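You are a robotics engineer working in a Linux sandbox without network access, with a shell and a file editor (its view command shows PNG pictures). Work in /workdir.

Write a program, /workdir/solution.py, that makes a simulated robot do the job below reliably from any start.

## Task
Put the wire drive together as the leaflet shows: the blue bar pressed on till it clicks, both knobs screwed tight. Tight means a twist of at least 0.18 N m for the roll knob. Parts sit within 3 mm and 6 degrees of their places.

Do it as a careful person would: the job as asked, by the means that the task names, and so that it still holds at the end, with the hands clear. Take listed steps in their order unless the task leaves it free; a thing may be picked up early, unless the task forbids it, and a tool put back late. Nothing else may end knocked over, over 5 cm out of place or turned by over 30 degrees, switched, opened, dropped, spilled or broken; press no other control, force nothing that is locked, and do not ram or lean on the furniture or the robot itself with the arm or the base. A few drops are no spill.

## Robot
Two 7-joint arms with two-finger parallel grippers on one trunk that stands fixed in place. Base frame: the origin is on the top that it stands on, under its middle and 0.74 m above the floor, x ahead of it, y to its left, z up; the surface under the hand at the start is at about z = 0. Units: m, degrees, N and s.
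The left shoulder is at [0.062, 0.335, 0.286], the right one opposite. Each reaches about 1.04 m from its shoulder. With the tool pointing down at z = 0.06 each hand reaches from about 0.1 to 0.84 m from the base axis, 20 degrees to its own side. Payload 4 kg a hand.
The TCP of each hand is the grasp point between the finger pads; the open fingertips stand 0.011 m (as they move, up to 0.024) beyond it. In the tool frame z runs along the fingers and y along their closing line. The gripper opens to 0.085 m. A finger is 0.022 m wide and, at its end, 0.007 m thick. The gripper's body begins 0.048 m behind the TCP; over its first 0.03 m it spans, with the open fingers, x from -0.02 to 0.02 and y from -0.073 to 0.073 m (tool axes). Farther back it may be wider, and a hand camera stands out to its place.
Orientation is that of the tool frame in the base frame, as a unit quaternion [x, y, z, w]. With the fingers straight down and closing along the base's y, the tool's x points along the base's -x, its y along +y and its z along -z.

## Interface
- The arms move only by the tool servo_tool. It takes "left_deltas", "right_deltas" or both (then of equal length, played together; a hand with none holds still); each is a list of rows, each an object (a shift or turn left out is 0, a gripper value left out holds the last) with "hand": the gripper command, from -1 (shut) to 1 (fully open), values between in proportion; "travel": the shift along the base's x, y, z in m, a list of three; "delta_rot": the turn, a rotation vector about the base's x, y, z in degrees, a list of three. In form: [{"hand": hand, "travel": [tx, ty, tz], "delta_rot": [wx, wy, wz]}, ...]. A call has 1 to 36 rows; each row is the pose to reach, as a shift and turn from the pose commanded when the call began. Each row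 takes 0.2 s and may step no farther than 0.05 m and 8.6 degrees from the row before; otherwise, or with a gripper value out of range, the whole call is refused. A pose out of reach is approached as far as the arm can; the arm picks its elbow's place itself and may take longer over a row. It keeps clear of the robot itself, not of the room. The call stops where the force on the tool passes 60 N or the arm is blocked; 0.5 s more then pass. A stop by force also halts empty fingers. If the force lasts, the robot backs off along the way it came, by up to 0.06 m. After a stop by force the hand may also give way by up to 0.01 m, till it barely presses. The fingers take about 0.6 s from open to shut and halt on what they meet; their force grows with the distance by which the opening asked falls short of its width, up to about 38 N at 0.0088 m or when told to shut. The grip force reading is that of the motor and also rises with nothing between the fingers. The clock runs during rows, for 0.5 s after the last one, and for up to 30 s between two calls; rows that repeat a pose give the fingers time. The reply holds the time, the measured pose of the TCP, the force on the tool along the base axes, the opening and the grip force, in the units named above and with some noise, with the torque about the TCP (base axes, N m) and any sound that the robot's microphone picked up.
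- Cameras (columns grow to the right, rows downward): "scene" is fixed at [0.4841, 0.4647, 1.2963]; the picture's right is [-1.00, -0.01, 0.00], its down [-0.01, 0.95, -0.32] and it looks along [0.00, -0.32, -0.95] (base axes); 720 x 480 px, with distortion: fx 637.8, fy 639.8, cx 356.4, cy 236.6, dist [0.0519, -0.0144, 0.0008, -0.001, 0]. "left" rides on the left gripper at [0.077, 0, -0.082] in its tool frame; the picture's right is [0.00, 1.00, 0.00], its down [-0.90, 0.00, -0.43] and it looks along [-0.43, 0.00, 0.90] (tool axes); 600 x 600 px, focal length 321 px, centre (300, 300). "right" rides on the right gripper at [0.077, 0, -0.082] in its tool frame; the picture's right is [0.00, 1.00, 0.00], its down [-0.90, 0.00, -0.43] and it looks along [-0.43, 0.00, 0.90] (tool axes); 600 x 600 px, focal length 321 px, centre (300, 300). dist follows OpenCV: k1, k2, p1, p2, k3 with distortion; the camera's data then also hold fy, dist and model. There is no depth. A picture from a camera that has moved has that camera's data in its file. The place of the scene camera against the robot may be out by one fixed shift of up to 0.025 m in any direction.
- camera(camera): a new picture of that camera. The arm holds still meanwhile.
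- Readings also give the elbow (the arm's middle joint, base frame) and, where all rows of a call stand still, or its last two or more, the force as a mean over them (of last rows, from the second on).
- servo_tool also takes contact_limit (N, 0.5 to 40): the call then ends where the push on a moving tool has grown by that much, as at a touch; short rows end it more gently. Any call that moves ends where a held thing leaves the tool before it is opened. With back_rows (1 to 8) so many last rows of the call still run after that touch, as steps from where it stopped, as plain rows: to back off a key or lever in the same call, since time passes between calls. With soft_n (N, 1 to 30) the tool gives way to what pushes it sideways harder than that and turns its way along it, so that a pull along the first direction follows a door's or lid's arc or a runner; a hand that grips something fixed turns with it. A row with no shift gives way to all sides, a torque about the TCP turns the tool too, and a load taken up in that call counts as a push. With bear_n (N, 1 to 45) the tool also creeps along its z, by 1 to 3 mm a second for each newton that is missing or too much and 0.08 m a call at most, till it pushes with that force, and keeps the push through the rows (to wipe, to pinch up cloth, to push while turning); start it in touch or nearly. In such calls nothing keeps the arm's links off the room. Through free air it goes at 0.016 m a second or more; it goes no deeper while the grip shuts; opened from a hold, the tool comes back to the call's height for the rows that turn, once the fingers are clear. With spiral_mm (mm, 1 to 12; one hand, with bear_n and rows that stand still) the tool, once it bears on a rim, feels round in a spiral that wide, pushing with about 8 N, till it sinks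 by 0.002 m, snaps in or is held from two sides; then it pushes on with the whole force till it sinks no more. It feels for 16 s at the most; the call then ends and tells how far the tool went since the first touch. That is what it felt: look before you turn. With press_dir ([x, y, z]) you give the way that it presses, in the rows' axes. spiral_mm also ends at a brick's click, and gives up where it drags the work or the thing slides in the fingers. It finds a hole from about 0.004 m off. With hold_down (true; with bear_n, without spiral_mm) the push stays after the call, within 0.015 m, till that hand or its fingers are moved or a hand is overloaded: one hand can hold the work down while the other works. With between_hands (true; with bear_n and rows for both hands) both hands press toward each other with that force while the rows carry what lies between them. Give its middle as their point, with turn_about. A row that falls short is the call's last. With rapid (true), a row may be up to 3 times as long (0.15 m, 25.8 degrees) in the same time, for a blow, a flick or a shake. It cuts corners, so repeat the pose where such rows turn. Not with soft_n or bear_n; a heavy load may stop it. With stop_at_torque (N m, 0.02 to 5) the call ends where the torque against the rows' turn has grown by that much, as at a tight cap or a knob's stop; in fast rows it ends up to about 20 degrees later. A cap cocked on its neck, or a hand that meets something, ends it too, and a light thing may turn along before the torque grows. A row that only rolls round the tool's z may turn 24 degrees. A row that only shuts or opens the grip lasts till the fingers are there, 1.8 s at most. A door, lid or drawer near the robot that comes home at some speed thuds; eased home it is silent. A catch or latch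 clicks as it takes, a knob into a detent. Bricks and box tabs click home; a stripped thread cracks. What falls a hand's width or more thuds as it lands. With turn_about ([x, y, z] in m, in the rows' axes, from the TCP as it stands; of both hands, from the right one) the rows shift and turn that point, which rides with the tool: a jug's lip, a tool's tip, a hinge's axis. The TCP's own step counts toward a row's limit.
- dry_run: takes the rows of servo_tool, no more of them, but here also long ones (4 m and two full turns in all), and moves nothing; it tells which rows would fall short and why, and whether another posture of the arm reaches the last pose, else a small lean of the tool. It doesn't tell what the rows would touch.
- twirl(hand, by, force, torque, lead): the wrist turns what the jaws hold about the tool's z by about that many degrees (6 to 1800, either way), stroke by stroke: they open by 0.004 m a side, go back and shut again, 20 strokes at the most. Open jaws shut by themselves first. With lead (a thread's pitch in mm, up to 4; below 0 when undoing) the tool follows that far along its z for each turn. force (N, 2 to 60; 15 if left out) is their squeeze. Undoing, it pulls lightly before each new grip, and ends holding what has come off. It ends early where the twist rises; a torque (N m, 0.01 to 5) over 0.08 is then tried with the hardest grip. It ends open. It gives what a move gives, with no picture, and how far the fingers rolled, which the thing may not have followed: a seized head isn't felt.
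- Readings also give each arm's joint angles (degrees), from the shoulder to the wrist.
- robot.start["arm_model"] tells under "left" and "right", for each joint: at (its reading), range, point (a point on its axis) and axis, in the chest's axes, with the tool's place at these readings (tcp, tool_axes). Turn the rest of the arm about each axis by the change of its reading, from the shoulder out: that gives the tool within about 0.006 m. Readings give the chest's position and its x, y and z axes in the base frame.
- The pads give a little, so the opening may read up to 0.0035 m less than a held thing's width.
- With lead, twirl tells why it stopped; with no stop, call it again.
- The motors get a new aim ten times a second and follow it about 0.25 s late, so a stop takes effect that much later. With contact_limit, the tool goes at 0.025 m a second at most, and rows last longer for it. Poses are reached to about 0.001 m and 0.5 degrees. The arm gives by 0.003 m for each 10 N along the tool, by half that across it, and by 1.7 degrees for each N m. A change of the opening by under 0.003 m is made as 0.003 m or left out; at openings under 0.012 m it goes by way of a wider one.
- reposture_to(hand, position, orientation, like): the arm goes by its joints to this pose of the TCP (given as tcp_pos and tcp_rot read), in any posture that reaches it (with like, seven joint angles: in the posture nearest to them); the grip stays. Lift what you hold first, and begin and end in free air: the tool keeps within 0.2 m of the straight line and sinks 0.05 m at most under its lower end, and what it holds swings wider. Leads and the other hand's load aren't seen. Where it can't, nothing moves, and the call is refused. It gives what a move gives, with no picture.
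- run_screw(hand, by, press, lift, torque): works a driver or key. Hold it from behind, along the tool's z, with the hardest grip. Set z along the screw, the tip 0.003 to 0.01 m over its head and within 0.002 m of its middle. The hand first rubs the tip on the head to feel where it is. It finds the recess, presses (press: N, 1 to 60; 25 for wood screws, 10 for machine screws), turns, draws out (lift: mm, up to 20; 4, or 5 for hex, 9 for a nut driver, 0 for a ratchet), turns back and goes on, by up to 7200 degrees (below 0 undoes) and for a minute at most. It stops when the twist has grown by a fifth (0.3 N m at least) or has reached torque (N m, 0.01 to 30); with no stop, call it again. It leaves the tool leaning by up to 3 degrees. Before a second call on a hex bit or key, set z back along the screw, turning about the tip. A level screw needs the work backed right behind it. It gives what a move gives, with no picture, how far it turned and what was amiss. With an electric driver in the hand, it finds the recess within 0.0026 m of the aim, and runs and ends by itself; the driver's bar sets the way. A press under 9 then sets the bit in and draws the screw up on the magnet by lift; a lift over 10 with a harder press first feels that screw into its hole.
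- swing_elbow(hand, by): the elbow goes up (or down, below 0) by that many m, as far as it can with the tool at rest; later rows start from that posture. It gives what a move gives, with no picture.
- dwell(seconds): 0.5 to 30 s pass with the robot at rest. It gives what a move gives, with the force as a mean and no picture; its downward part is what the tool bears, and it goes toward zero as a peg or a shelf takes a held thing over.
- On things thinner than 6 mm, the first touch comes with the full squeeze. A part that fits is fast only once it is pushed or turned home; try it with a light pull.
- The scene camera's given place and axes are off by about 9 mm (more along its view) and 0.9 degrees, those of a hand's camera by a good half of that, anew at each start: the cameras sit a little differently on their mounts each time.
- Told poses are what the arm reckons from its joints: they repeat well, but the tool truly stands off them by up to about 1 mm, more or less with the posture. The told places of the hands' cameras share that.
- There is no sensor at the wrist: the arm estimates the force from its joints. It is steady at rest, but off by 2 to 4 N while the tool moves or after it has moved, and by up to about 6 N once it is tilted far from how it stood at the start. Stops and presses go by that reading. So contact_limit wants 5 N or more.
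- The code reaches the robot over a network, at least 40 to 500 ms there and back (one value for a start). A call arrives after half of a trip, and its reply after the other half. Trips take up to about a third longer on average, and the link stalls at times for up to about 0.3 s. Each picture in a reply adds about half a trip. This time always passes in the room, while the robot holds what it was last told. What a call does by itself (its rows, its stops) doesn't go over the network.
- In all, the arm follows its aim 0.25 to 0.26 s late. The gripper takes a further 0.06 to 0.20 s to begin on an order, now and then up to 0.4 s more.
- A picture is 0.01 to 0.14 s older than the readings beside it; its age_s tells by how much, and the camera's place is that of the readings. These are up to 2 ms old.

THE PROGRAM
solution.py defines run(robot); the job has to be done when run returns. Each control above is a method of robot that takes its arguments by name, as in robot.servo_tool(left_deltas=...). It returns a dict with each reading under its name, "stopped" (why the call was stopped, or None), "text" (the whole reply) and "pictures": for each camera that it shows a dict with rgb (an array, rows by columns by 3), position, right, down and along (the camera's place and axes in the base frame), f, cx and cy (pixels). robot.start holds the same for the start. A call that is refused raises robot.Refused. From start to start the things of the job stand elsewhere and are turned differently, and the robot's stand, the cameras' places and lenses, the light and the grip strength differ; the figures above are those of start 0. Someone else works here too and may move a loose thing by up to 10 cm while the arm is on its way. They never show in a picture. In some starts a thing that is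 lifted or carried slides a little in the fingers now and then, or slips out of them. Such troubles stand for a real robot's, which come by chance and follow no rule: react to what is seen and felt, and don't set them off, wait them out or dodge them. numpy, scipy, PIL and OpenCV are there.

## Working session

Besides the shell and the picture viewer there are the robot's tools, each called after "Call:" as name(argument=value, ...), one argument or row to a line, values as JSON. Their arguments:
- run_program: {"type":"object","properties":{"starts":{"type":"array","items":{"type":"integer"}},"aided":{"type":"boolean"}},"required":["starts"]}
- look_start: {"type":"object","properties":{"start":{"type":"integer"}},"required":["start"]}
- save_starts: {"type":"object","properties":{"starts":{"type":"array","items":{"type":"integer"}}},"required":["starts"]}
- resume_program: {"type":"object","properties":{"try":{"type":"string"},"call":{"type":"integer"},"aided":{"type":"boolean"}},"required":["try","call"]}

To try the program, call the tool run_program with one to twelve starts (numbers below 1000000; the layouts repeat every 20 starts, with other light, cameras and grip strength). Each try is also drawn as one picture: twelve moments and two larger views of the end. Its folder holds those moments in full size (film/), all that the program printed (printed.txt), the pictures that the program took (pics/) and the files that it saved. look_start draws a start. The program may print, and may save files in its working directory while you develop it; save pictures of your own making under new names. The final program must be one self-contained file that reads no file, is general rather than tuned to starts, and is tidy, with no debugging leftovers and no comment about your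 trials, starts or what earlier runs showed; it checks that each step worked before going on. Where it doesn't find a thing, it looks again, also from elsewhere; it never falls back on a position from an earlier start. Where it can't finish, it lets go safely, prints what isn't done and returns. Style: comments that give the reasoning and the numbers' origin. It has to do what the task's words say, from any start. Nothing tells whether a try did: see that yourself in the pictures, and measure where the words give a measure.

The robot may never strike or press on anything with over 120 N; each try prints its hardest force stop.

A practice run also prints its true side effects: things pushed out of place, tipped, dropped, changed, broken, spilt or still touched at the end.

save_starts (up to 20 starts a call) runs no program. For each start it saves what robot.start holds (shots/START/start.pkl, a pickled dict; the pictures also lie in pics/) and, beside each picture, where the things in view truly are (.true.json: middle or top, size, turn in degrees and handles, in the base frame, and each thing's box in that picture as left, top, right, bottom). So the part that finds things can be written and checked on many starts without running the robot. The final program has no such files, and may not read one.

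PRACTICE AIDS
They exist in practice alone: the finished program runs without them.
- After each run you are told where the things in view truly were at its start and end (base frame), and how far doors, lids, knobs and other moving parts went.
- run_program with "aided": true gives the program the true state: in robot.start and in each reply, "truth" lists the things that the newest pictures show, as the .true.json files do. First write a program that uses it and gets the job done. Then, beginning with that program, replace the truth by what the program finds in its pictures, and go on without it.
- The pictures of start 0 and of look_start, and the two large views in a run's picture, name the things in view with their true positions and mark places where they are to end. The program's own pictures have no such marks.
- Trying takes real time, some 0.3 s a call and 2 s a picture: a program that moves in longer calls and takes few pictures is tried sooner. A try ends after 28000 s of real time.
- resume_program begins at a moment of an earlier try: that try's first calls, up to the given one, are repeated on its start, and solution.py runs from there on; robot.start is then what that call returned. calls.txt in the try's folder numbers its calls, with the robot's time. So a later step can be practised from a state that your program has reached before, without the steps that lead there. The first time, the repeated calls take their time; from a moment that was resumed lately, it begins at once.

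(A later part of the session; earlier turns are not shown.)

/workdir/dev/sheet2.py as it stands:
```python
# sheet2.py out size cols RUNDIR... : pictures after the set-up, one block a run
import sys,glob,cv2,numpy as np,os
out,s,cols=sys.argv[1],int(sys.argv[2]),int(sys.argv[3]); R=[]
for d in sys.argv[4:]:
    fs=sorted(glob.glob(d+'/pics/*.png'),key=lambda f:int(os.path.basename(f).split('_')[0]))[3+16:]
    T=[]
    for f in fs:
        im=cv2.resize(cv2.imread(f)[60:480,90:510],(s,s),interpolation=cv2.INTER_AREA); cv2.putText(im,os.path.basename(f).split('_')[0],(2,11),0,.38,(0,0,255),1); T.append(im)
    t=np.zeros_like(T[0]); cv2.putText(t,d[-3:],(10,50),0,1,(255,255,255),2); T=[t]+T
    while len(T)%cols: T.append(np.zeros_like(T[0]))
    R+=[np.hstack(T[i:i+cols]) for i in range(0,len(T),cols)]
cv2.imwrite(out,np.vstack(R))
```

Call:
run_program(
  starts=[905,1000,1001,1004,1005,1006,1008,1010,1012,1014,1017,1024],
)

```text
start 905: the program ran to its end; ended at 1107 s after 400 calls; force stops 0; side effects: none; picture: runs/039_start905/film.png
truly, at the start (base frame, m): drive roll middle [0.234, 0.148, 0.006], turned 132.0 degrees; pressure roll middle [0.082, 0.028, 0.006], turned -144.0 degrees; drive roll middle [0.416, -0.18, 0.006], turned 154.0 degrees; pressure roll middle [0.185, -0.099, 0.006], turned -76.0 degrees; wire guide middle [0.319, 0.063, 0.013], turned 173.0 degrees; roll knob middle [0.151, -0.144, 0.016], turned -150.0 degrees; roll knob middle [0.396, -0.098, 0.016], turned -38.0 degrees; keeper bar middle [0.289, -0.314, 0.008], turned -92.0 degrees; leaflet middle [0.492, 0.155, 0.133], turned -47.0 degrees
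truly, at the end (base frame, m): drive roll middle [0.224, -0.039, 0.067], turned 134.0 degrees; pressure roll middle [0.297, -0.063, 0.067], turned -122.0 degrees; drive roll middle [0.272, -0.087, 0.067], turned -137.0 degrees; pressure roll middle [0.248, -0.015, 0.067], turned -95.0 degrees; wire guide middle [0.262, -0.05, 0.071], turned -45.0 degrees; roll knob middle [0.224, -0.039, 0.088], turned 66.0 degrees; roll knob middle [0.272, -0.087, 0.088], turned 151.0 degrees; keeper bar middle [0.273, -0.039, 0.082], turned -45.0 degrees; leaflet middle [0.492, 0.155, 0.133], turned -47.0 degrees

start 1000: the program ran to its end; ended at 1291 s after 569 calls; force stops 0; side effects: none; picture: runs/039_start1000/film.png
truly, at the start (base frame, m): drive roll middle [0.586, -0.111, 0.006], turned 59.0 degrees; pressure roll middle [0.393, 0.044, 0.006], turned -6.0 degrees; drive roll middle [0.267, 0.137, 0.006], turned 83.0 degrees; pressure roll middle [0.36, 0.1, 0.006], turned -108.0 degrees; wire guide middle [0.643, -0.129, 0.013], turned -128.0 degrees; roll knob middle [0.705, -0.105, 0.016], turned -89.0 degrees; roll knob middle [0.291, 0.031, 0.016], turned -168.0 degrees; keeper bar middle [0.38, -0.04, 0.008], turned 81.0 degrees; leaflet middle [0.592, -0.31, 0.133], turned 173.0 degrees
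truly, at the end (base frame, m): drive roll middle [0.564, 0.019, 0.067], turned 89.0 degrees; pressure roll middle [0.564, -0.016, 0.067], turned -141.0 degrees; drive roll middle [0.496, 0.019, 0.067], turned 89.0 degrees; pressure roll middle [0.496, -0.016, 0.067], turned 109.0 degrees; wire guide middle [0.53, 0.0, 0.071], turned 0.0 degrees; roll knob middle [0.564, 0.019, 0.088], turned -128.0 degrees; roll knob middle [0.496, 0.019, 0.088], turned 173.0 degrees; keeper bar middle [0.53, -0.016, 0.082], turned 0.0 degrees; leaflet middle [0.592, -0.31, 0.133], turned 173.0 degrees

start 1001: the program ran to its end; ended at 1042 s after 419 calls; force stops 0; side effects: none; picture: runs/039_start1001/film.png
truly, at the start (base frame, m): drive roll middle [0.693, -0.054, 0.006], turned -162.0 degrees; pressure roll middle [0.35, -0.093, 0.006], turned 158.0 degrees; drive roll middle [0.278, -0.075, 0.006], turned 16.0 degrees; pressure roll middle [0.485, 0.152, 0.006], turned -42.0 degrees; wire guide middle [0.792, -0.008, 0.013], turned 88.0 degrees; roll knob middle [0.701, 0.027, 0.016], turned -88.0 degrees; roll knob middle [0.461, -0.063, 0.016], turned 86.0 degrees; leaflet middle [0.611, -0.256, 0.133], turned 171.0 degrees
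truly, at the end (base frame, m): drive roll middle [0.564, 0.069, 0.067], turned 89.0 degrees; pressure roll middle [0.496, 0.034, 0.067], turned 44.0 degrees; drive roll middle [0.496, 0.069, 0.067], turned -92.0 degrees; pressure roll middle [0.564, 0.035, 0.067], turned 164.0 degrees; wire guide middle [0.53, 0.05, 0.071], turned 1.0 degrees; roll knob middle [0.496, 0.069, 0.088], turned 81.0 degrees; roll knob middle [0.564, 0.069, 0.088], turned 58.0 degrees; keeper bar middle [0.53, 0.034, 0.082], turned 180.0 degrees; leaflet middle [0.611, -0.256, 0.133], turned 171.0 degrees

start 1004: the program ran to its end; ended at 910 s after 346 calls; force stops 0; side effects: none; picture: runs/039_start1004/film.png
truly, at the start (base frame, m): drive roll middle [0.239, 0.116, 0.006], turned -47.0 degrees; pressure roll middle [0.38, -0.053, 0.006], turned -76.0 degrees; drive roll middle [0.492, -0.076, 0.006], turned -14.0 degrees; pressure roll middle [0.153, -0.104, 0.006], turned -166.0 degrees; wire guide middle [0.316, 0.049, 0.013], turned -52.0 degrees; roll knob middle [0.071, 0.095, 0.016], turned 103.0 degrees; roll knob middle [0.358, -0.152, 0.016], turned 146.0 degrees; keeper bar middle [0.382, -0.333, 0.008], turned -2.0 degrees; leaflet middle [0.491, 0.166, 0.133], turned -46.0 degrees
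truly, at the end (base frame, m): drive roll middle [0.224, -0.039, 0.067], turned 44.0 degrees; pressure roll middle [0.297, -0.063, 0.067], turned -24.0 degrees; drive roll middle [0.272, -0.087, 0.067], turned 44.0 degrees; pressure roll middle [0.248, -0.014, 0.067], turned 121.0 degrees; wire guide middle [0.261, -0.049, 0.071], turned -45.0 degrees; roll knob middle [0.272, -0.087, 0.088], turned -139.0 degrees; roll knob middle [0.224, -0.039, 0.088], turned -28.0 degrees; keeper bar middle [0.273, -0.039, 0.082], turned 135.0 degrees; leaflet middle [0.491, 0.166, 0.133], turned -46.0 degrees

start 1005: the program ran to its end; ended at 1101 s after 380 calls; force stops 0; side effects: none; picture: runs/039_start1005/film.png
truly, at the start (base frame, m): drive roll middle [0.234, 0.148, 0.006], turned 132.0 degrees; pressure roll middle [0.082, 0.028, 0.006], turned -144.0 degrees; drive roll middle [0.416, -0.18, 0.006], turned 154.0 degrees; pressure roll middle [0.185, -0.099, 0.006], turned -76.0 degrees; wire guide middle [0.319, 0.063, 0.013], turned 173.0 degrees; roll knob middle [0.151, -0.144, 0.016], turned -150.0 degrees; roll knob middle [0.396, -0.098, 0.016], turned -38.0 degrees; keeper bar middle [0.289, -0.314, 0.008], turned -92.0 degrees; leaflet middle [0.492, 0.155, 0.133], turned -47.0 degrees
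truly, at the end (base frame, m): drive roll middle [0.224, -0.039, 0.067], turned 134.0 degrees; pressure roll middle [0.297, -0.063, 0.067], turned -117.0 degrees; drive roll middle [0.272, -0.087, 0.067], turned -136.0 degrees; pressure roll middle [0.248, -0.015, 0.067], turned -99.0 degrees; wire guide middle [0.262, -0.05, 0.071], turned -45.0 degrees; roll knob middle [0.224, -0.039, 0.088], turned 72.0 degrees; roll knob middle [0.272, -0.087, 0.088], turned 141.0 degrees; keeper bar middle [0.273, -0.039, 0.082], turned -45.0 degrees; leaflet middle [0.492, 0.155, 0.133], turned -47.0 degrees

start 1006: the program ran to its end; ended at 1215 s after 416 calls; force stops 0; side effects: none; picture: runs/039_start1006/film.png
truly, at the start (base frame, m): drive roll middle [0.655, 0.116, 0.006], turned 1.0 degrees; pressure roll middle [0.57, -0.118, 0.006], turned 176.0 degrees; drive roll middle [0.262, -0.059, 0.006], turned 129.0 degrees; pressure roll middle [0.454, 0.159, 0.006], turned -44.0 degrees; wire guide middle [0.619, -0.114, 0.013], turned 63.0 degrees; roll knob middle [0.566, 0.124, 0.016], turned 12.0 degrees; roll knob middle [0.516, -0.163, 0.016], turned 156.0 degrees; keeper bar middle [0.393, -0.113, 0.008], turned 99.0 degrees; leaflet middle [0.444, -0.315, 0.133], turned 177.0 degrees
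truly, at the end (base frame, m): drive roll middle [0.564, 0.019, 0.067], turned -2.0 degrees; pressure roll middle [0.564, -0.015, 0.067], turned 45.0 degrees; drive roll middle [0.496, 0.019, 0.067], turned -3.0 degrees; pressure roll middle [0.496, -0.016, 0.067], turned -74.0 degrees; wire guide middle [0.53, 0.0, 0.071], turned 180.0 degrees; roll knob middle [0.564, 0.019, 0.088], turned -44.0 degrees; roll knob middle [0.496, 0.019, 0.088], turned 116.0 degrees; keeper bar middle [0.53, -0.016, 0.082], turned -180.0 degrees; leaflet middle [0.444, -0.315, 0.133], turned 177.0 degrees

start 1008: the program ran to its end; ended at 930 s after 376 calls; force stops 0; side effects: none; picture: runs/039_start1008/film.png
truly, at the start (base frame, m): drive roll middle [0.414, 0.049, 0.006], turned 150.0 degrees; pressure roll middle [0.735, -0.027, 0.006], turned -14.0 degrees; drive roll middle [0.342, 0.146, 0.006], turned -76.0 degrees; pressure roll middle [0.226, 0.132, 0.006], turned 12.0 degrees; wire guide middle [0.685, -0.044, 0.013], turned 154.0 degrees; roll knob middle [0.72, 0.079, 0.016], turned -143.0 degrees; roll knob middle [0.264, -0.075, 0.016], turned 54.0 degrees; keeper bar middle [0.358, -0.046, 0.008], turned -164.0 degrees; leaflet middle [0.527, -0.265, 0.133], turned -180.0 degrees
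truly, at the end (base frame, m): drive roll middle [0.564, 0.019, 0.067], turned 89.0 degrees; pressure roll middle [0.564, -0.016, 0.067], turned -133.0 degrees; drive roll middle [0.496, 0.019, 0.067], turned 179.0 degrees; pressure roll middle [0.496, -0.016, 0.067], turned 32.0 degrees; wire guide middle [0.53, 0.0, 0.071], turned -180.0 degrees; roll knob middle [0.564, 0.019, 0.088], turned 152.0 degrees; roll knob middle [0.496, 0.019, 0.088], turned 38.0 degrees; keeper bar middle [0.53, -0.016, 0.082], turned 0.0 degrees; leaflet middle [0.527, -0.265, 0.133], turned -180.0 degrees

start 1010: the program ran to its end; ended at 1077 s after 432 calls; force stops 0; side effects: none; picture: runs/039_start1010/film.png
truly, at the start (base frame, m): drive roll middle [0.764, 0.059, 0.006], turned -21.0 degrees; pressure roll middle [0.748, 0.253, 0.006], turned 37.0 degrees; drive roll middle [0.513, 0.145, 0.006], turned 155.0 degrees; pressure roll middle [0.44, 0.133, 0.006], turned 131.0 degrees; wire guide middle [0.716, 0.166, 0.013], turned -98.0 degrees; roll knob middle [0.731, -0.022, 0.016], turned -95.0 degrees; roll knob middle [0.672, -0.059, 0.016], turned 138.0 degrees; keeper bar middle [0.25, 0.03, 0.008], turned -68.0 degrees; leaflet middle [0.565, -0.221, 0.133], turned -173.0 degrees
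truly, at the end (base frame, m): drive roll middle [0.546, 0.069, 0.067], turned -1.0 degrees; pressure roll middle [0.546, 0.034, 0.067], turned 10.0 degrees; drive roll middle [0.614, 0.069, 0.067], turned -2.0 degrees; pressure roll middle [0.614, 0.034, 0.067], turned -16.0 degrees; wire guide middle [0.58, 0.05, 0.071], turned 0.0 degrees; roll knob middle [0.546, 0.069, 0.088], turned -121.0 degrees; roll knob middle [0.614, 0.069, 0.088], turned -162.0 degrees; keeper bar middle [0.58, 0.034, 0.082], turned 0.0 degrees; leaflet middle [0.565, -0.221, 0.133], turned -173.0 degrees

start 1012: the program ran to its end; ended at 1013 s after 402 calls; force stops 0; side effects: none; picture: runs/039_start1012/film.png
truly, at the start (base frame, m): drive roll middle [0.667, -0.066, 0.006], turned -155.0 degrees; pressure roll middle [0.738, -0.049, 0.006], turned -52.0 degrees; drive roll middle [0.32, 0.085, 0.006], turned 102.0 degrees; pressure roll middle [0.448, 0.096, 0.006], turned 26.0 degrees; wire guide middle [0.692, 0.032, 0.013], turned 40.0 degrees; roll knob middle [0.738, -0.216, 0.016], turned 150.0 degrees; roll knob middle [0.369, -0.039, 0.016], turned -54.0 degrees; keeper bar middle [0.226, 0.121, 0.008], turned -89.0 degrees; leaflet middle [0.465, -0.267, 0.133], turned 176.0 degrees
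truly, at the end (base frame, m): drive roll middle [0.564, 0.019, 0.067], turned 89.0 degrees; pressure roll middle [0.496, -0.016, 0.067], turned -152.0 degrees; drive roll middle [0.496, 0.019, 0.067], turned -2.0 degrees; pressure roll middle [0.564, -0.016, 0.067], turned -119.0 degrees; wire guide middle [0.53, 0.0, 0.071], turned 1.0 degrees; roll knob middle [0.496, 0.019, 0.088], turned -126.0 degrees; roll knob middle [0.564, 0.019, 0.088], turned 160.0 degrees; keeper bar middle [0.53, -0.016, 0.082], turned 0.0 degrees; leaflet middle [0.465, -0.267, 0.133], turned 176.0 degrees

start 1014: the program ran to its end; ended at 902 s after 347 calls; force stops 0; side effects: none; picture: runs/039_start1014/film.png
truly, at the start (base frame, m): drive roll middle [0.427, -0.066, 0.006], turned 90.0 degrees; pressure roll middle [0.391, 0.144, 0.006], turned 139.0 degrees; drive roll middle [0.341, -0.065, 0.006], turned -113.0 degrees; pressure roll middle [0.313, -0.141, 0.006], turned -167.0 degrees; wire guide middle [0.736, 0.025, 0.013], turned -152.0 degrees; roll knob middle [0.531, 0.103, 0.016], turned 167.0 degrees; roll knob middle [0.387, 0.069, 0.016], turned -148.0 degrees; keeper bar middle [0.604, -0.105, 0.008], turned 105.0 degrees; leaflet middle [0.628, -0.315, 0.133], turned -173.0 degrees
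truly, at the end (base frame, m): drive roll middle [0.564, 0.019, 0.067], turned -1.0 degrees; pressure roll middle [0.564, -0.015, 0.067], turned -8.0 degrees; drive roll middle [0.496, 0.019, 0.067], turned 179.0 degrees; pressure roll middle [0.496, -0.016, 0.067], turned 75.0 degrees; wire guide middle [0.53, 0.0, 0.071], turned 180.0 degrees; roll knob middle [0.564, 0.019, 0.088], turned -41.0 degrees; roll knob middle [0.496, 0.019, 0.088], turned 163.0 degrees; keeper bar middle [0.53, -0.016, 0.082], turned -180.0 degrees; leaflet middle [0.628, -0.315, 0.133], turned -173.0 degrees

start 1017: the program ran to its end; ended at 949 s after 340 calls; force stops 0; side effects: none; picture: runs/039_start1017/film.png
truly, at the start (base frame, m): drive roll middle [0.718, 0.244, 0.006], turned 159.0 degrees; pressure roll middle [0.559, 0.105, 0.006], turned 66.0 degrees; drive roll middle [0.482, -0.075, 0.006], turned 86.0 degrees; pressure roll middle [0.222, -0.125, 0.006], turned -31.0 degrees; wire guide middle [0.606, -0.086, 0.013], turned 125.0 degrees; roll knob middle [0.695, -0.114, 0.016], turned 45.0 degrees; roll knob middle [0.423, -0.109, 0.016], turned 74.0 degrees; keeper bar middle [0.34, 0.037, 0.008], turned 161.0 degrees; leaflet middle [0.469, -0.299, 0.133], turned 178.0 degrees
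truly, at the end (base frame, m): drive roll middle [0.546, 0.019, 0.067], turned -1.0 degrees; pressure roll middle [0.614, -0.016, 0.067], turned -83.0 degrees; drive roll middle [0.614, 0.019, 0.067], turned 89.0 degrees; pressure roll middle [0.546, -0.016, 0.067], turned -134.0 degrees; wire guide middle [0.58, 0.0, 0.071], turned 179.0 degrees; roll knob middle [0.614, 0.019, 0.088], turned -71.0 degrees; roll knob middle [0.546, 0.019, 0.088], turned -13.0 degrees; keeper bar middle [0.58, -0.016, 0.082], turned 180.0 degrees; leaflet middle [0.469, -0.299, 0.133], turned 178.0 degrees

start 1024: the program ran to its end; ended at 1001 s after 342 calls; force stops 0; side effects: none; picture: runs/039_start1024/film.png
truly, at the start (base frame, m): drive roll middle [0.239, 0.116, 0.006], turned -47.0 degrees; pressure roll middle [0.38, -0.053, 0.006], turned -76.0 degrees; drive roll middle [0.492, -0.076, 0.006], turned -14.0 degrees; pressure roll middle [0.153, -0.104, 0.006], turned -166.0 degrees; wire guide middle [0.316, 0.049, 0.013], turned -52.0 degrees; roll knob middle [0.071, 0.095, 0.016], turned 103.0 degrees; roll knob middle [0.358, -0.152, 0.016], turned 146.0 degrees; keeper bar middle [0.382, -0.333, 0.008], turned -2.0 degrees; leaflet middle [0.491, 0.166, 0.133], turned -46.0 degrees
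truly, at the end (base frame, m): drive roll middle [0.224, -0.039, 0.067], turned 44.0 degrees; pressure roll middle [0.297, -0.063, 0.067], turned -8.0 degrees; drive roll middle [0.272, -0.087, 0.067], turned 44.0 degrees; pressure roll middle [0.249, -0.014, 0.067], turned 120.0 degrees; wire guide middle [0.261, -0.049, 0.071], turned -45.0 degrees; roll knob middle [0.272, -0.087, 0.088], turned -93.0 degrees; roll knob middle [0.224, -0.039, 0.088], turned 111.0 degrees; keeper bar middle [0.273, -0.039, 0.082], turned 135.0 degrees; leaflet middle [0.491, 0.166, 0.133], turned -46.0 degrees
```

Call:
save_starts(
  starts=[2000,2001,2002,2003,2004,2005,2006,2007,2008,2009,2010,2011,2012,2013,2014,2015,2016,2017,2018,2019],
)

```text
shots/2000: start.pkl, pics/000_scene.true.json, pics/000_right.true.json, pics/000_left.true.json
shots/2001: start.pkl, pics/000_scene.true.json, pics/000_right.true.json, pics/000_left.true.json
shots/2002: start.pkl, pics/000_scene.true.json, pics/000_right.true.json, pics/000_left.true.json
shots/2003: start.pkl, pics/000_scene.true.json, pics/000_right.true.json, pics/000_left.true.json
shots/2004: start.pkl, pics/000_scene.true.json, pics/000_right.true.json, pics/000_left.true.json
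shots/2005: start.pkl, pics/000_scene.true.json, pics/000_right.true.json, pics/000_left.true.json
shots/2006: start.pkl, pics/000_scene.true.json, pics/000_right.true.json, pics/000_left.true.json
shots/2007: start.pkl, pics/000_scene.true.json, pics/000_right.true.json, pics/000_left.true.json
shots/2008: start.pkl, pics/000_scene.true.json, pics/000_right.true.json, pics/000_left.true.json
shots/2009: start.pkl, pics/000_scene.true.json, pics/000_right.true.json, pics/000_left.true.json
shots/2010: start.pkl, pics/000_scene.true.json, pics/000_right.true.json, pics/000_left.true.json
shots/2011: start.pkl, pics/000_scene.true.json, pics/000_right.true.json, pics/000_left.true.json
shots/2012: start.pkl, pics/000_scene.true.json, pics/000_right.true.json, pics/000_left.true.json
shots/2013: start.pkl, pics/000_scene.true.json, pics/000_right.true.json, pics/000_left.true.json
shots/2014: start.pkl, pics/000_scene.true.json, pics/000_right.true.json, pics/000_left.true.json
shots/2015: start.pkl, pics/000_scene.true.json, pics/000_right.true.json, pics/000_left.true.json
shots/2016: start.pkl, pics/000_scene.true.json, pics/000_right.true.json, pics/000_left.true.json
shots/2017: start.pkl, pics/000_scene.true.json, pics/000_right.true.json, pics/000_left.true.json
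shots/2018: start.pkl, pics/000_scene.true.json, pics/000_right.true.json, pics/000_left.true.json
shots/2019: start.pkl, pics/000_scene.true.json, pics/000_right.true.json, pics/000_left.true.json
```

```bash
cd /workdir; ls shots/2000 shots/2000/pics; python3 dev/sheet2.py pics/s1.png 80 24 runs/039_start10{00,01,04,05}; python3 dev/sheet2.py pics/s2.png 80 24 runs/039_start10{06,08,10,12}; python3 dev/sheet2.py pics/s3.png 80 24 runs/039_start{1014,1017,1024,905}
```

```text
shots/2000:
pics
start.pkl

shots/2000/pics:
000_left.json
000_left.png
000_left.true.json
000_right.json
000_right.png
000_right.true.json
000_scene.json
000_scene.png
000_scene.true.json
```

Call:
save_starts(
  starts=[2020,2021,2022,2023,2024,2025,2026,2027,2028,2029,2030,2031,2032,2033,2034,2035,2036,2037,2038,2039],
)

```text
shots/2020: start.pkl, pics/000_scene.true.json, pics/000_right.true.json, pics/000_left.true.json
shots/2021: start.pkl, pics/000_scene.true.json, pics/000_right.true.json, pics/000_left.true.json
shots/2022: start.pkl, pics/000_scene.true.json, pics/000_right.true.json, pics/000_left.true.json
shots/2023: start.pkl, pics/000_scene.true.json, pics/000_right.true.json, pics/000_left.true.json
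shots/2024: start.pkl, pics/000_scene.true.json, pics/000_right.true.json, pics/000_left.true.json
shots/2025: start.pkl, pics/000_scene.true.json, pics/000_right.true.json, pics/000_left.true.json
shots/2026: start.pkl, pics/000_scene.true.json, pics/000_right.true.json, pics/000_left.true.json
shots/2027: start.pkl, pics/000_scene.true.json, pics/000_right.true.json, pics/000_left.true.json
shots/2028: start.pkl, pics/000_scene.true.json, pics/000_right.true.json, pics/000_left.true.json
shots/2029: start.pkl, pics/000_scene.true.json, pics/000_right.true.json, pics/000_left.true.json
shots/2030: start.pkl, pics/000_scene.true.json, pics/000_right.true.json, pics/000_left.true.json
shots/2031: start.pkl, pics/000_scene.true.json, pics/000_right.true.json, pics/000_left.true.json
shots/2032: start.pkl, pics/000_scene.true.json, pics/000_right.true.json, pics/000_left.true.json
shots/2033: start.pkl, pics/000_scene.true.json, pics/000_right.true.json, pics/000_left.true.json
shots/2034: start.pkl, pics/000_scene.true.json, pics/000_right.true.json, pics/000_left.true.json
shots/2035: start.pkl, pics/000_scene.true.json, pics/000_right.true.json, pics/000_left.true.json
shots/2036: start.pkl, pics/000_scene.true.json, pics/000_right.true.json, pics/000_left.true.json
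shots/2037: start.pkl, pics/000_scene.true.json, pics/000_right.true.json, pics/000_left.true.json
shots/2038: start.pkl, pics/000_scene.true.json, pics/000_right.true.json, pics/000_left.true.json
shots/2039: start.pkl, pics/000_scene.true.json, pics/000_right.true.json, pics/000_left.true.json
```

Call:
save_starts(
  starts=[2040,2041,2042,2043,2044,2045,2046,2047,2048,2049,2050,2051,2052,2053,2054,2055,2056,2057,2058,2059],
)

```text
shots/2040: start.pkl, pics/000_scene.true.json, pics/000_right.true.json, pics/000_left.true.json
shots/2041: start.pkl, pics/000_scene.true.json, pics/000_right.true.json, pics/000_left.true.json
shots/2042: start.pkl, pics/000_scene.true.json, pics/000_right.true.json, pics/000_left.true.json
shots/2043: start.pkl, pics/000_scene.true.json, pics/000_right.true.json, pics/000_left.true.json
shots/2044: start.pkl, pics/000_scene.true.json, pics/000_right.true.json, pics/000_left.true.json
shots/2045: start.pkl, pics/000_scene.true.json, pics/000_right.true.json, pics/000_left.true.json
shots/2046: start.pkl, pics/000_scene.true.json, pics/000_right.true.json, pics/000_left.true.json
shots/2047: start.pkl, pics/000_scene.true.json, pics/000_right.true.json, pics/000_left.true.json
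shots/2048: start.pkl, pics/000_scene.true.json, pics/000_right.true.json, pics/000_left.true.json
shots/2049: start.pkl, pics/000_scene.true.json, pics/000_right.true.json, pics/000_left.true.json
shots/2050: start.pkl, pics/000_scene.true.json, pics/000_right.true.json, pics/000_left.true.json
shots/2051: start.pkl, pics/000_scene.true.json, pics/000_right.true.json, pics/000_left.true.json
shots/2052: start.pkl, pics/000_scene.true.json, pics/000_right.true.json, pics/000_left.true.json
shots/2053: start.pkl, pics/000_scene.true.json, pics/000_right.true.json, pics/000_left.true.json
shots/2054: start.pkl, pics/000_scene.true.json, pics/000_right.true.json, pics/000_left.true.json
shots/2055: start.pkl, pics/000_scene.true.json, pics/000_right.true.json, pics/000_left.true.json
shots/2056: start.pkl, pics/000_scene.true.json, pics/000_right.true.json, pics/000_left.true.json
shots/2057: start.pkl, pics/000_scene.true.json, pics/000_right.true.json, pics/000_left.true.json
shots/2058: start.pkl, pics/000_scene.true.json, pics/000_right.true.json, pics/000_left.true.json
shots/2059: start.pkl, pics/000_scene.true.json, pics/000_right.true.json, pics/000_left.true.json
```

Call:
save_starts(
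  starts=[2060,2061,2062,2063,2064,2065,2066,2067,2068,2069,2070,2071,2072,2073,2074,2075,2076,2077,2078,2079],
)

```text
shots/2060: start.pkl, pics/000_scene.true.json, pics/000_right.true.json, pics/000_left.true.json
shots/2061: start.pkl, pics/000_scene.true.json, pics/000_right.true.json, pics/000_left.true.json
shots/2062: start.pkl, pics/000_scene.true.json, pics/000_right.true.json, pics/000_left.true.json
shots/2063: start.pkl, pics/000_scene.true.json, pics/000_right.true.json, pics/000_left.true.json
shots/2064: start.pkl, pics/000_scene.true.json, pics/000_right.true.json, pics/000_left.true.json
shots/2065: start.pkl, pics/000_scene.true.json, pics/000_right.true.json, pics/000_left.true.json
shots/2066: start.pkl, pics/000_scene.true.json, pics/000_right.true.json, pics/000_left.true.json
shots/2067: start.pkl, pics/000_scene.true.json, pics/000_right.true.json, pics/000_left.true.json
shots/2068: start.pkl, pics/000_scene.true.json, pics/000_right.true.json, pics/000_left.true.json
shots/2069: start.pkl, pics/000_scene.true.json, pics/000_right.true.json, pics/000_left.true.json
shots/2070: start.pkl, pics/000_scene.true.json, pics/000_right.true.json, pics/000_left.true.json
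shots/2071: start.pkl, pics/000_scene.true.json, pics/000_right.true.json, pics/000_left.true.json
shots/2072: start.pkl, pics/000_scene.true.json, pics/000_right.true.json, pics/000_left.true.json
shots/2073: start.pkl, pics/000_scene.true.json, pics/000_right.true.json, pics/000_left.true.json
shots/2074: start.pkl, pics/000_scene.true.json, pics/000_right.true.json, pics/000_left.true.json
shots/2075: start.pkl, pics/000_scene.true.json, pics/000_right.true.json, pics/000_left.true.json
shots/2076: start.pkl, pics/000_scene.true.json, pics/000_right.true.json, pics/000_left.true.json
shots/2077: start.pkl, pics/000_scene.true.json, pics/000_right.true.json, pics/000_left.true.json
shots/2078: start.pkl, pics/000_scene.true.json, pics/000_right.true.json, pics/000_left.true.json
shots/2079: start.pkl, pics/000_scene.true.json, pics/000_right.true.json, pics/000_left.true.json
```

Call:
save_starts(
  starts=[2080,2081,2082,2083,2084,2085,2086,2087,2088,2089,2090,2091,2092,2093,2094,2095,2096,2097,2098,2099],
)

```text
shots/2080: start.pkl, pics/000_scene.true.json, pics/000_right.true.json, pics/000_left.true.json
shots/2081: start.pkl, pics/000_scene.true.json, pics/000_right.true.json, pics/000_left.true.json
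shots/2082: start.pkl, pics/000_scene.true.json, pics/000_right.true.json, pics/000_left.true.json
shots/2083: start.pkl, pics/000_scene.true.json, pics/000_right.true.json, pics/000_left.true.json
shots/2084: start.pkl, pics/000_scene.true.json, pics/000_right.true.json, pics/000_left.true.json
shots/2085: start.pkl, pics/000_scene.true.json, pics/000_right.true.json, pics/000_left.true.json
shots/2086: start.pkl, pics/000_scene.true.json, pics/000_right.true.json, pics/000_left.true.json
shots/2087: start.pkl, pics/000_scene.true.json, pics/000_right.true.json, pics/000_left.true.json
shots/2088: start.pkl, pics/000_scene.true.json, pics/000_right.true.json, pics/000_left.true.json
shots/2089: start.pkl, pics/000_scene.true.json, pics/000_right.true.json, pics/000_left.true.json
shots/2090: start.pkl, pics/000_scene.true.json, pics/000_right.true.json, pics/000_left.true.json
shots/2091: start.pkl, pics/000_scene.true.json, pics/000_right.true.json, pics/000_left.true.json
shots/2092: start.pkl, pics/000_scene.true.json, pics/000_right.true.json, pics/000_left.true.json
shots/2093: start.pkl, pics/000_scene.true.json, pics/000_right.true.json, pics/000_left.true.json
shots/2094: start.pkl, pics/000_scene.true.json, pics/000_right.true.json, pics/000_left.true.json
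shots/2095: start.pkl, pics/000_scene.true.json, pics/000_right.true.json, pics/000_left.true.json
shots/2096: start.pkl, pics/000_scene.true.json, pics/000_right.true.json, pics/000_left.true.json
shots/2097: start.pkl, pics/000_scene.true.json, pics/000_right.true.json, pics/000_left.true.json
shots/2098: start.pkl, pics/000_scene.true.json, pics/000_right.true.json, pics/000_left.true.json
shots/2099: start.pkl, pics/000_scene.true.json, pics/000_right.true.json, pics/000_left.true.json
```

Call:
save_starts(
  starts=[2100,2101,2102,2103,2104,2105,2106,2107,2108,2109,2110,2111,2112,2113,2114,2115,2116,2117,2118,2119],
)

```text
shots/2100: start.pkl, pics/000_scene.true.json, pics/000_right.true.json, pics/000_left.true.json
shots/2101: start.pkl, pics/000_scene.true.json, pics/000_right.true.json, pics/000_left.true.json
shots/2102: start.pkl, pics/000_scene.true.json, pics/000_right.true.json, pics/000_left.true.json
shots/2103: start.pkl, pics/000_scene.true.json, pics/000_right.true.json, pics/000_left.true.json
shots/2104: start.pkl, pics/000_scene.true.json, pics/000_right.true.json, pics/000_left.true.json
shots/2105: start.pkl, pics/000_scene.true.json, pics/000_right.true.json, pics/000_left.true.json
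shots/2106: start.pkl, pics/000_scene.true.json, pics/000_right.true.json, pics/000_left.true.json
shots/2107: start.pkl, pics/000_scene.true.json, pics/000_right.true.json, pics/000_left.true.json
shots/2108: start.pkl, pics/000_scene.true.json, pics/000_right.true.json, pics/000_left.true.json
shots/2109: start.pkl, pics/000_scene.true.json, pics/000_right.true.json, pics/000_left.true.json
shots/2110: start.pkl, pics/000_scene.true.json, pics/000_right.true.json, pics/000_left.true.json
shots/2111: start.pkl, pics/000_scene.true.json, pics/000_right.true.json, pics/000_left.true.json
shots/2112: start.pkl, pics/000_scene.true.json, pics/000_right.true.json, pics/000_left.true.json
shots/2113: start.pkl, pics/000_scene.true.json, pics/000_right.true.json, pics/000_left.true.json
shots/2114: start.pkl, pics/000_scene.true.json, pics/000_right.true.json, pics/000_left.true.json
shots/2115: start.pkl, pics/000_scene.true.json, pics/000_right.true.json, pics/000_left.true.json
shots/2116: start.pkl, pics/000_scene.true.json, pics/000_right.true.json, pics/000_left.true.json
shots/2117: start.pkl, pics/000_scene.true.json, pics/000_right.true.json, pics/000_left.true.json
shots/2118: start.pkl, pics/000_scene.true.json, pics/000_right.true.json, pics/000_left.true.json
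shots/2119: start.pkl, pics/000_scene.true.json, pics/000_right.true.json, pics/000_left.true.json
```

```bash
cd /workdir && cat > dev/t_cams.py <<'E'
import glob,cv2,numpy as np,re
def metrics(d,s):
    side='right' if s%20 in (4,5) else 'left'
    im=cv2.imread(f'{d}/pics/000_{side}.png')
    if im is None: return None
    im=im.astype(np.float32); b,g,r=np.log(cv2.GaussianBlur(im,(0,0),2)+8).transpose(2,0,1); blue=b-(r+g)/2; red=r-g; grey=im.mean(2)
    top=np.zeros(grey.shape,bool); top[:360]=True
    u=np.percentile(blue[top],25); m=top&(np.abs(blue-u)<.04)
    hp=grey-cv2.GaussianBlur(grey,(0,0),1.5); grain=np.median(np.abs(hp[m]))*1.48
    f=grey[370:520]; G=np.hypot(cv2.Sobel(f,-1,1,0),cv2.Sobel(f,-1,0,1))/8; rng=cv2.dilate(f,np.ones((9,9)))-cv2.erode(f,np.ones((9,9)))
    k=(rng>60)&(G>=cv2.dilate(G,np.ones((3,3)))-1e-3)&(G>8); sharp=np.median(G[k]/rng[k]) if k.any() else np.nan
    return np.array([np.median(grey[m]),np.median(blue[m]),np.median(red[m]),grain,sharp])
old={}; new={}
for d in glob.glob('runs/0[23]*_start*'):
    s=int(d.split('start')[1]); x=metrics(d,s)
    if x is not None: old[s]=x
for d in glob.glob('shots/2???'):
    s=int(d[6:]); new[s]=metrics(d,s)
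O=np.array(list(old.values())); N=np.array(list(new.values())); ks=np.array(list(new)); print(len(O),len(N))
for i,n in enumerate('bright blue red grain sharp'.split()):
    o=np.argsort(N[:,i]); print(n,'run',np.nanpercentile(O[:,i],[0,10,50,90,100]).round(2),'low',[(int(ks[j]),round(float(N[j,i]),2)) for j in o[:3]],'high',[(int(ks[j]),round(float(N[j,i]),2)) for j in o[-3:]])
z=(N-np.nanmean(O,0))/np.nanstd(O,0); bad=-z[:,0]+z[:,3]-z[:,4]; print('dark+grainy+soft',ks[np.argsort(-bad)[:4]])
E
python3 dev/t_cams.py
```

```text
119 120
bright run [127.33 141.07 162.   182.6  211.33] low [(2109, 114.33), (2097, 129.33), (2040, 136.33)] high [(2060, 201.67), (2085, 212.0), (2013, 219.0)]
blue run [-0.28 -0.22 -0.16 -0.11 -0.01] low [(2083, -0.29), (2019, -0.28), (2055, -0.27)] high [(2003, -0.05), (2062, -0.04), (2025, -0.04)]
red run [-0.04  0.02  0.05  0.09  0.14] low [(2025, -0.06), (2062, -0.06), (2033, -0.04)] high [(2015, 0.13), (2081, 0.13), (2055, 0.14)]
grain run [0.61 0.72 1.18 1.94 2.2 ] low [(2017, 0.58), (2043, 0.59), (2094, 0.6)] high [(2045, 2.15), (2014, 2.15), (2086, 2.15)]
sharp run [0.33 0.39 0.44 0.47 0.48] low [(2024, 0.32), (2084, 0.33), (2052, 0.34)] high [(2089, 0.47), (2040, 0.48), (2106, 0.48)]
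dark+grainy+soft [2110 2079 2083 2024][ WARN:0@0.005] global loadsave.cpp:275 findDecoder imread_('runs/028_start401/pics/000_left.png'): can't open/read file: check file path/integrity
[ WARN:0@0.804] global loadsave.cpp:275 findDecoder imread_('runs/032_start619/pics/000_left.png'): can't open/read file: check file path/integrity
[ WARN:0@1.904] global loadsave.cpp:275 findDecoder imread_('runs/036_start703/pics/000_left.png'): can't open/read file: check file path/integrity
[ WARN:0@2.350] global loadsave.cpp:275 findDecoder imread_('runs/033_start619/pics/000_left.png'): can't open/read file: check file path/integrity
[ WARN:0@2.350] global loadsave.cpp:275 findDecoder imread_('runs/035_start703/pics/000_left.png'): can't open/read file: check file path/integrity
```

```bash
cd /workdir; ls; cmp solution.py /tmp/final_c.py && echo same; wc -l solution.py; ls runs | tail -15; ls -la pics | tail -8
```

```text
build.sh
dev
pics
runs
shots
solution.py
src
start0
same
2093 solution.py
038_start916
038_start918
038_start919
039_start1000
039_start1001
039_start1004
039_start1005
039_start1006
039_start1008
039_start1010
039_start1012
039_start1014
039_start1017
039_start1024
039_start905
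-rw-r--r-- 1 agent agent 1999641 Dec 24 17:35 m8.png
-rw-r--r-- 1 agent agent 3351401 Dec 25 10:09 s1.png
-rw-r--r-- 1 agent agent 3209431 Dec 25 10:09 s2.png
-rw-r--r-- 1 agent agent 2653916 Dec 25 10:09 s3.png
-rw-r--r-- 1 agent agent 2894315 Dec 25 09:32 sheet.png
-rw-r--r-- 1 agent agent 1474116 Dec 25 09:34 t.png
-rw-r--r-- 1 agent agent  161534 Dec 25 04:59 t1.png
-rw-r--r-- 1 agent agent  104142 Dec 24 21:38 t2.png
```

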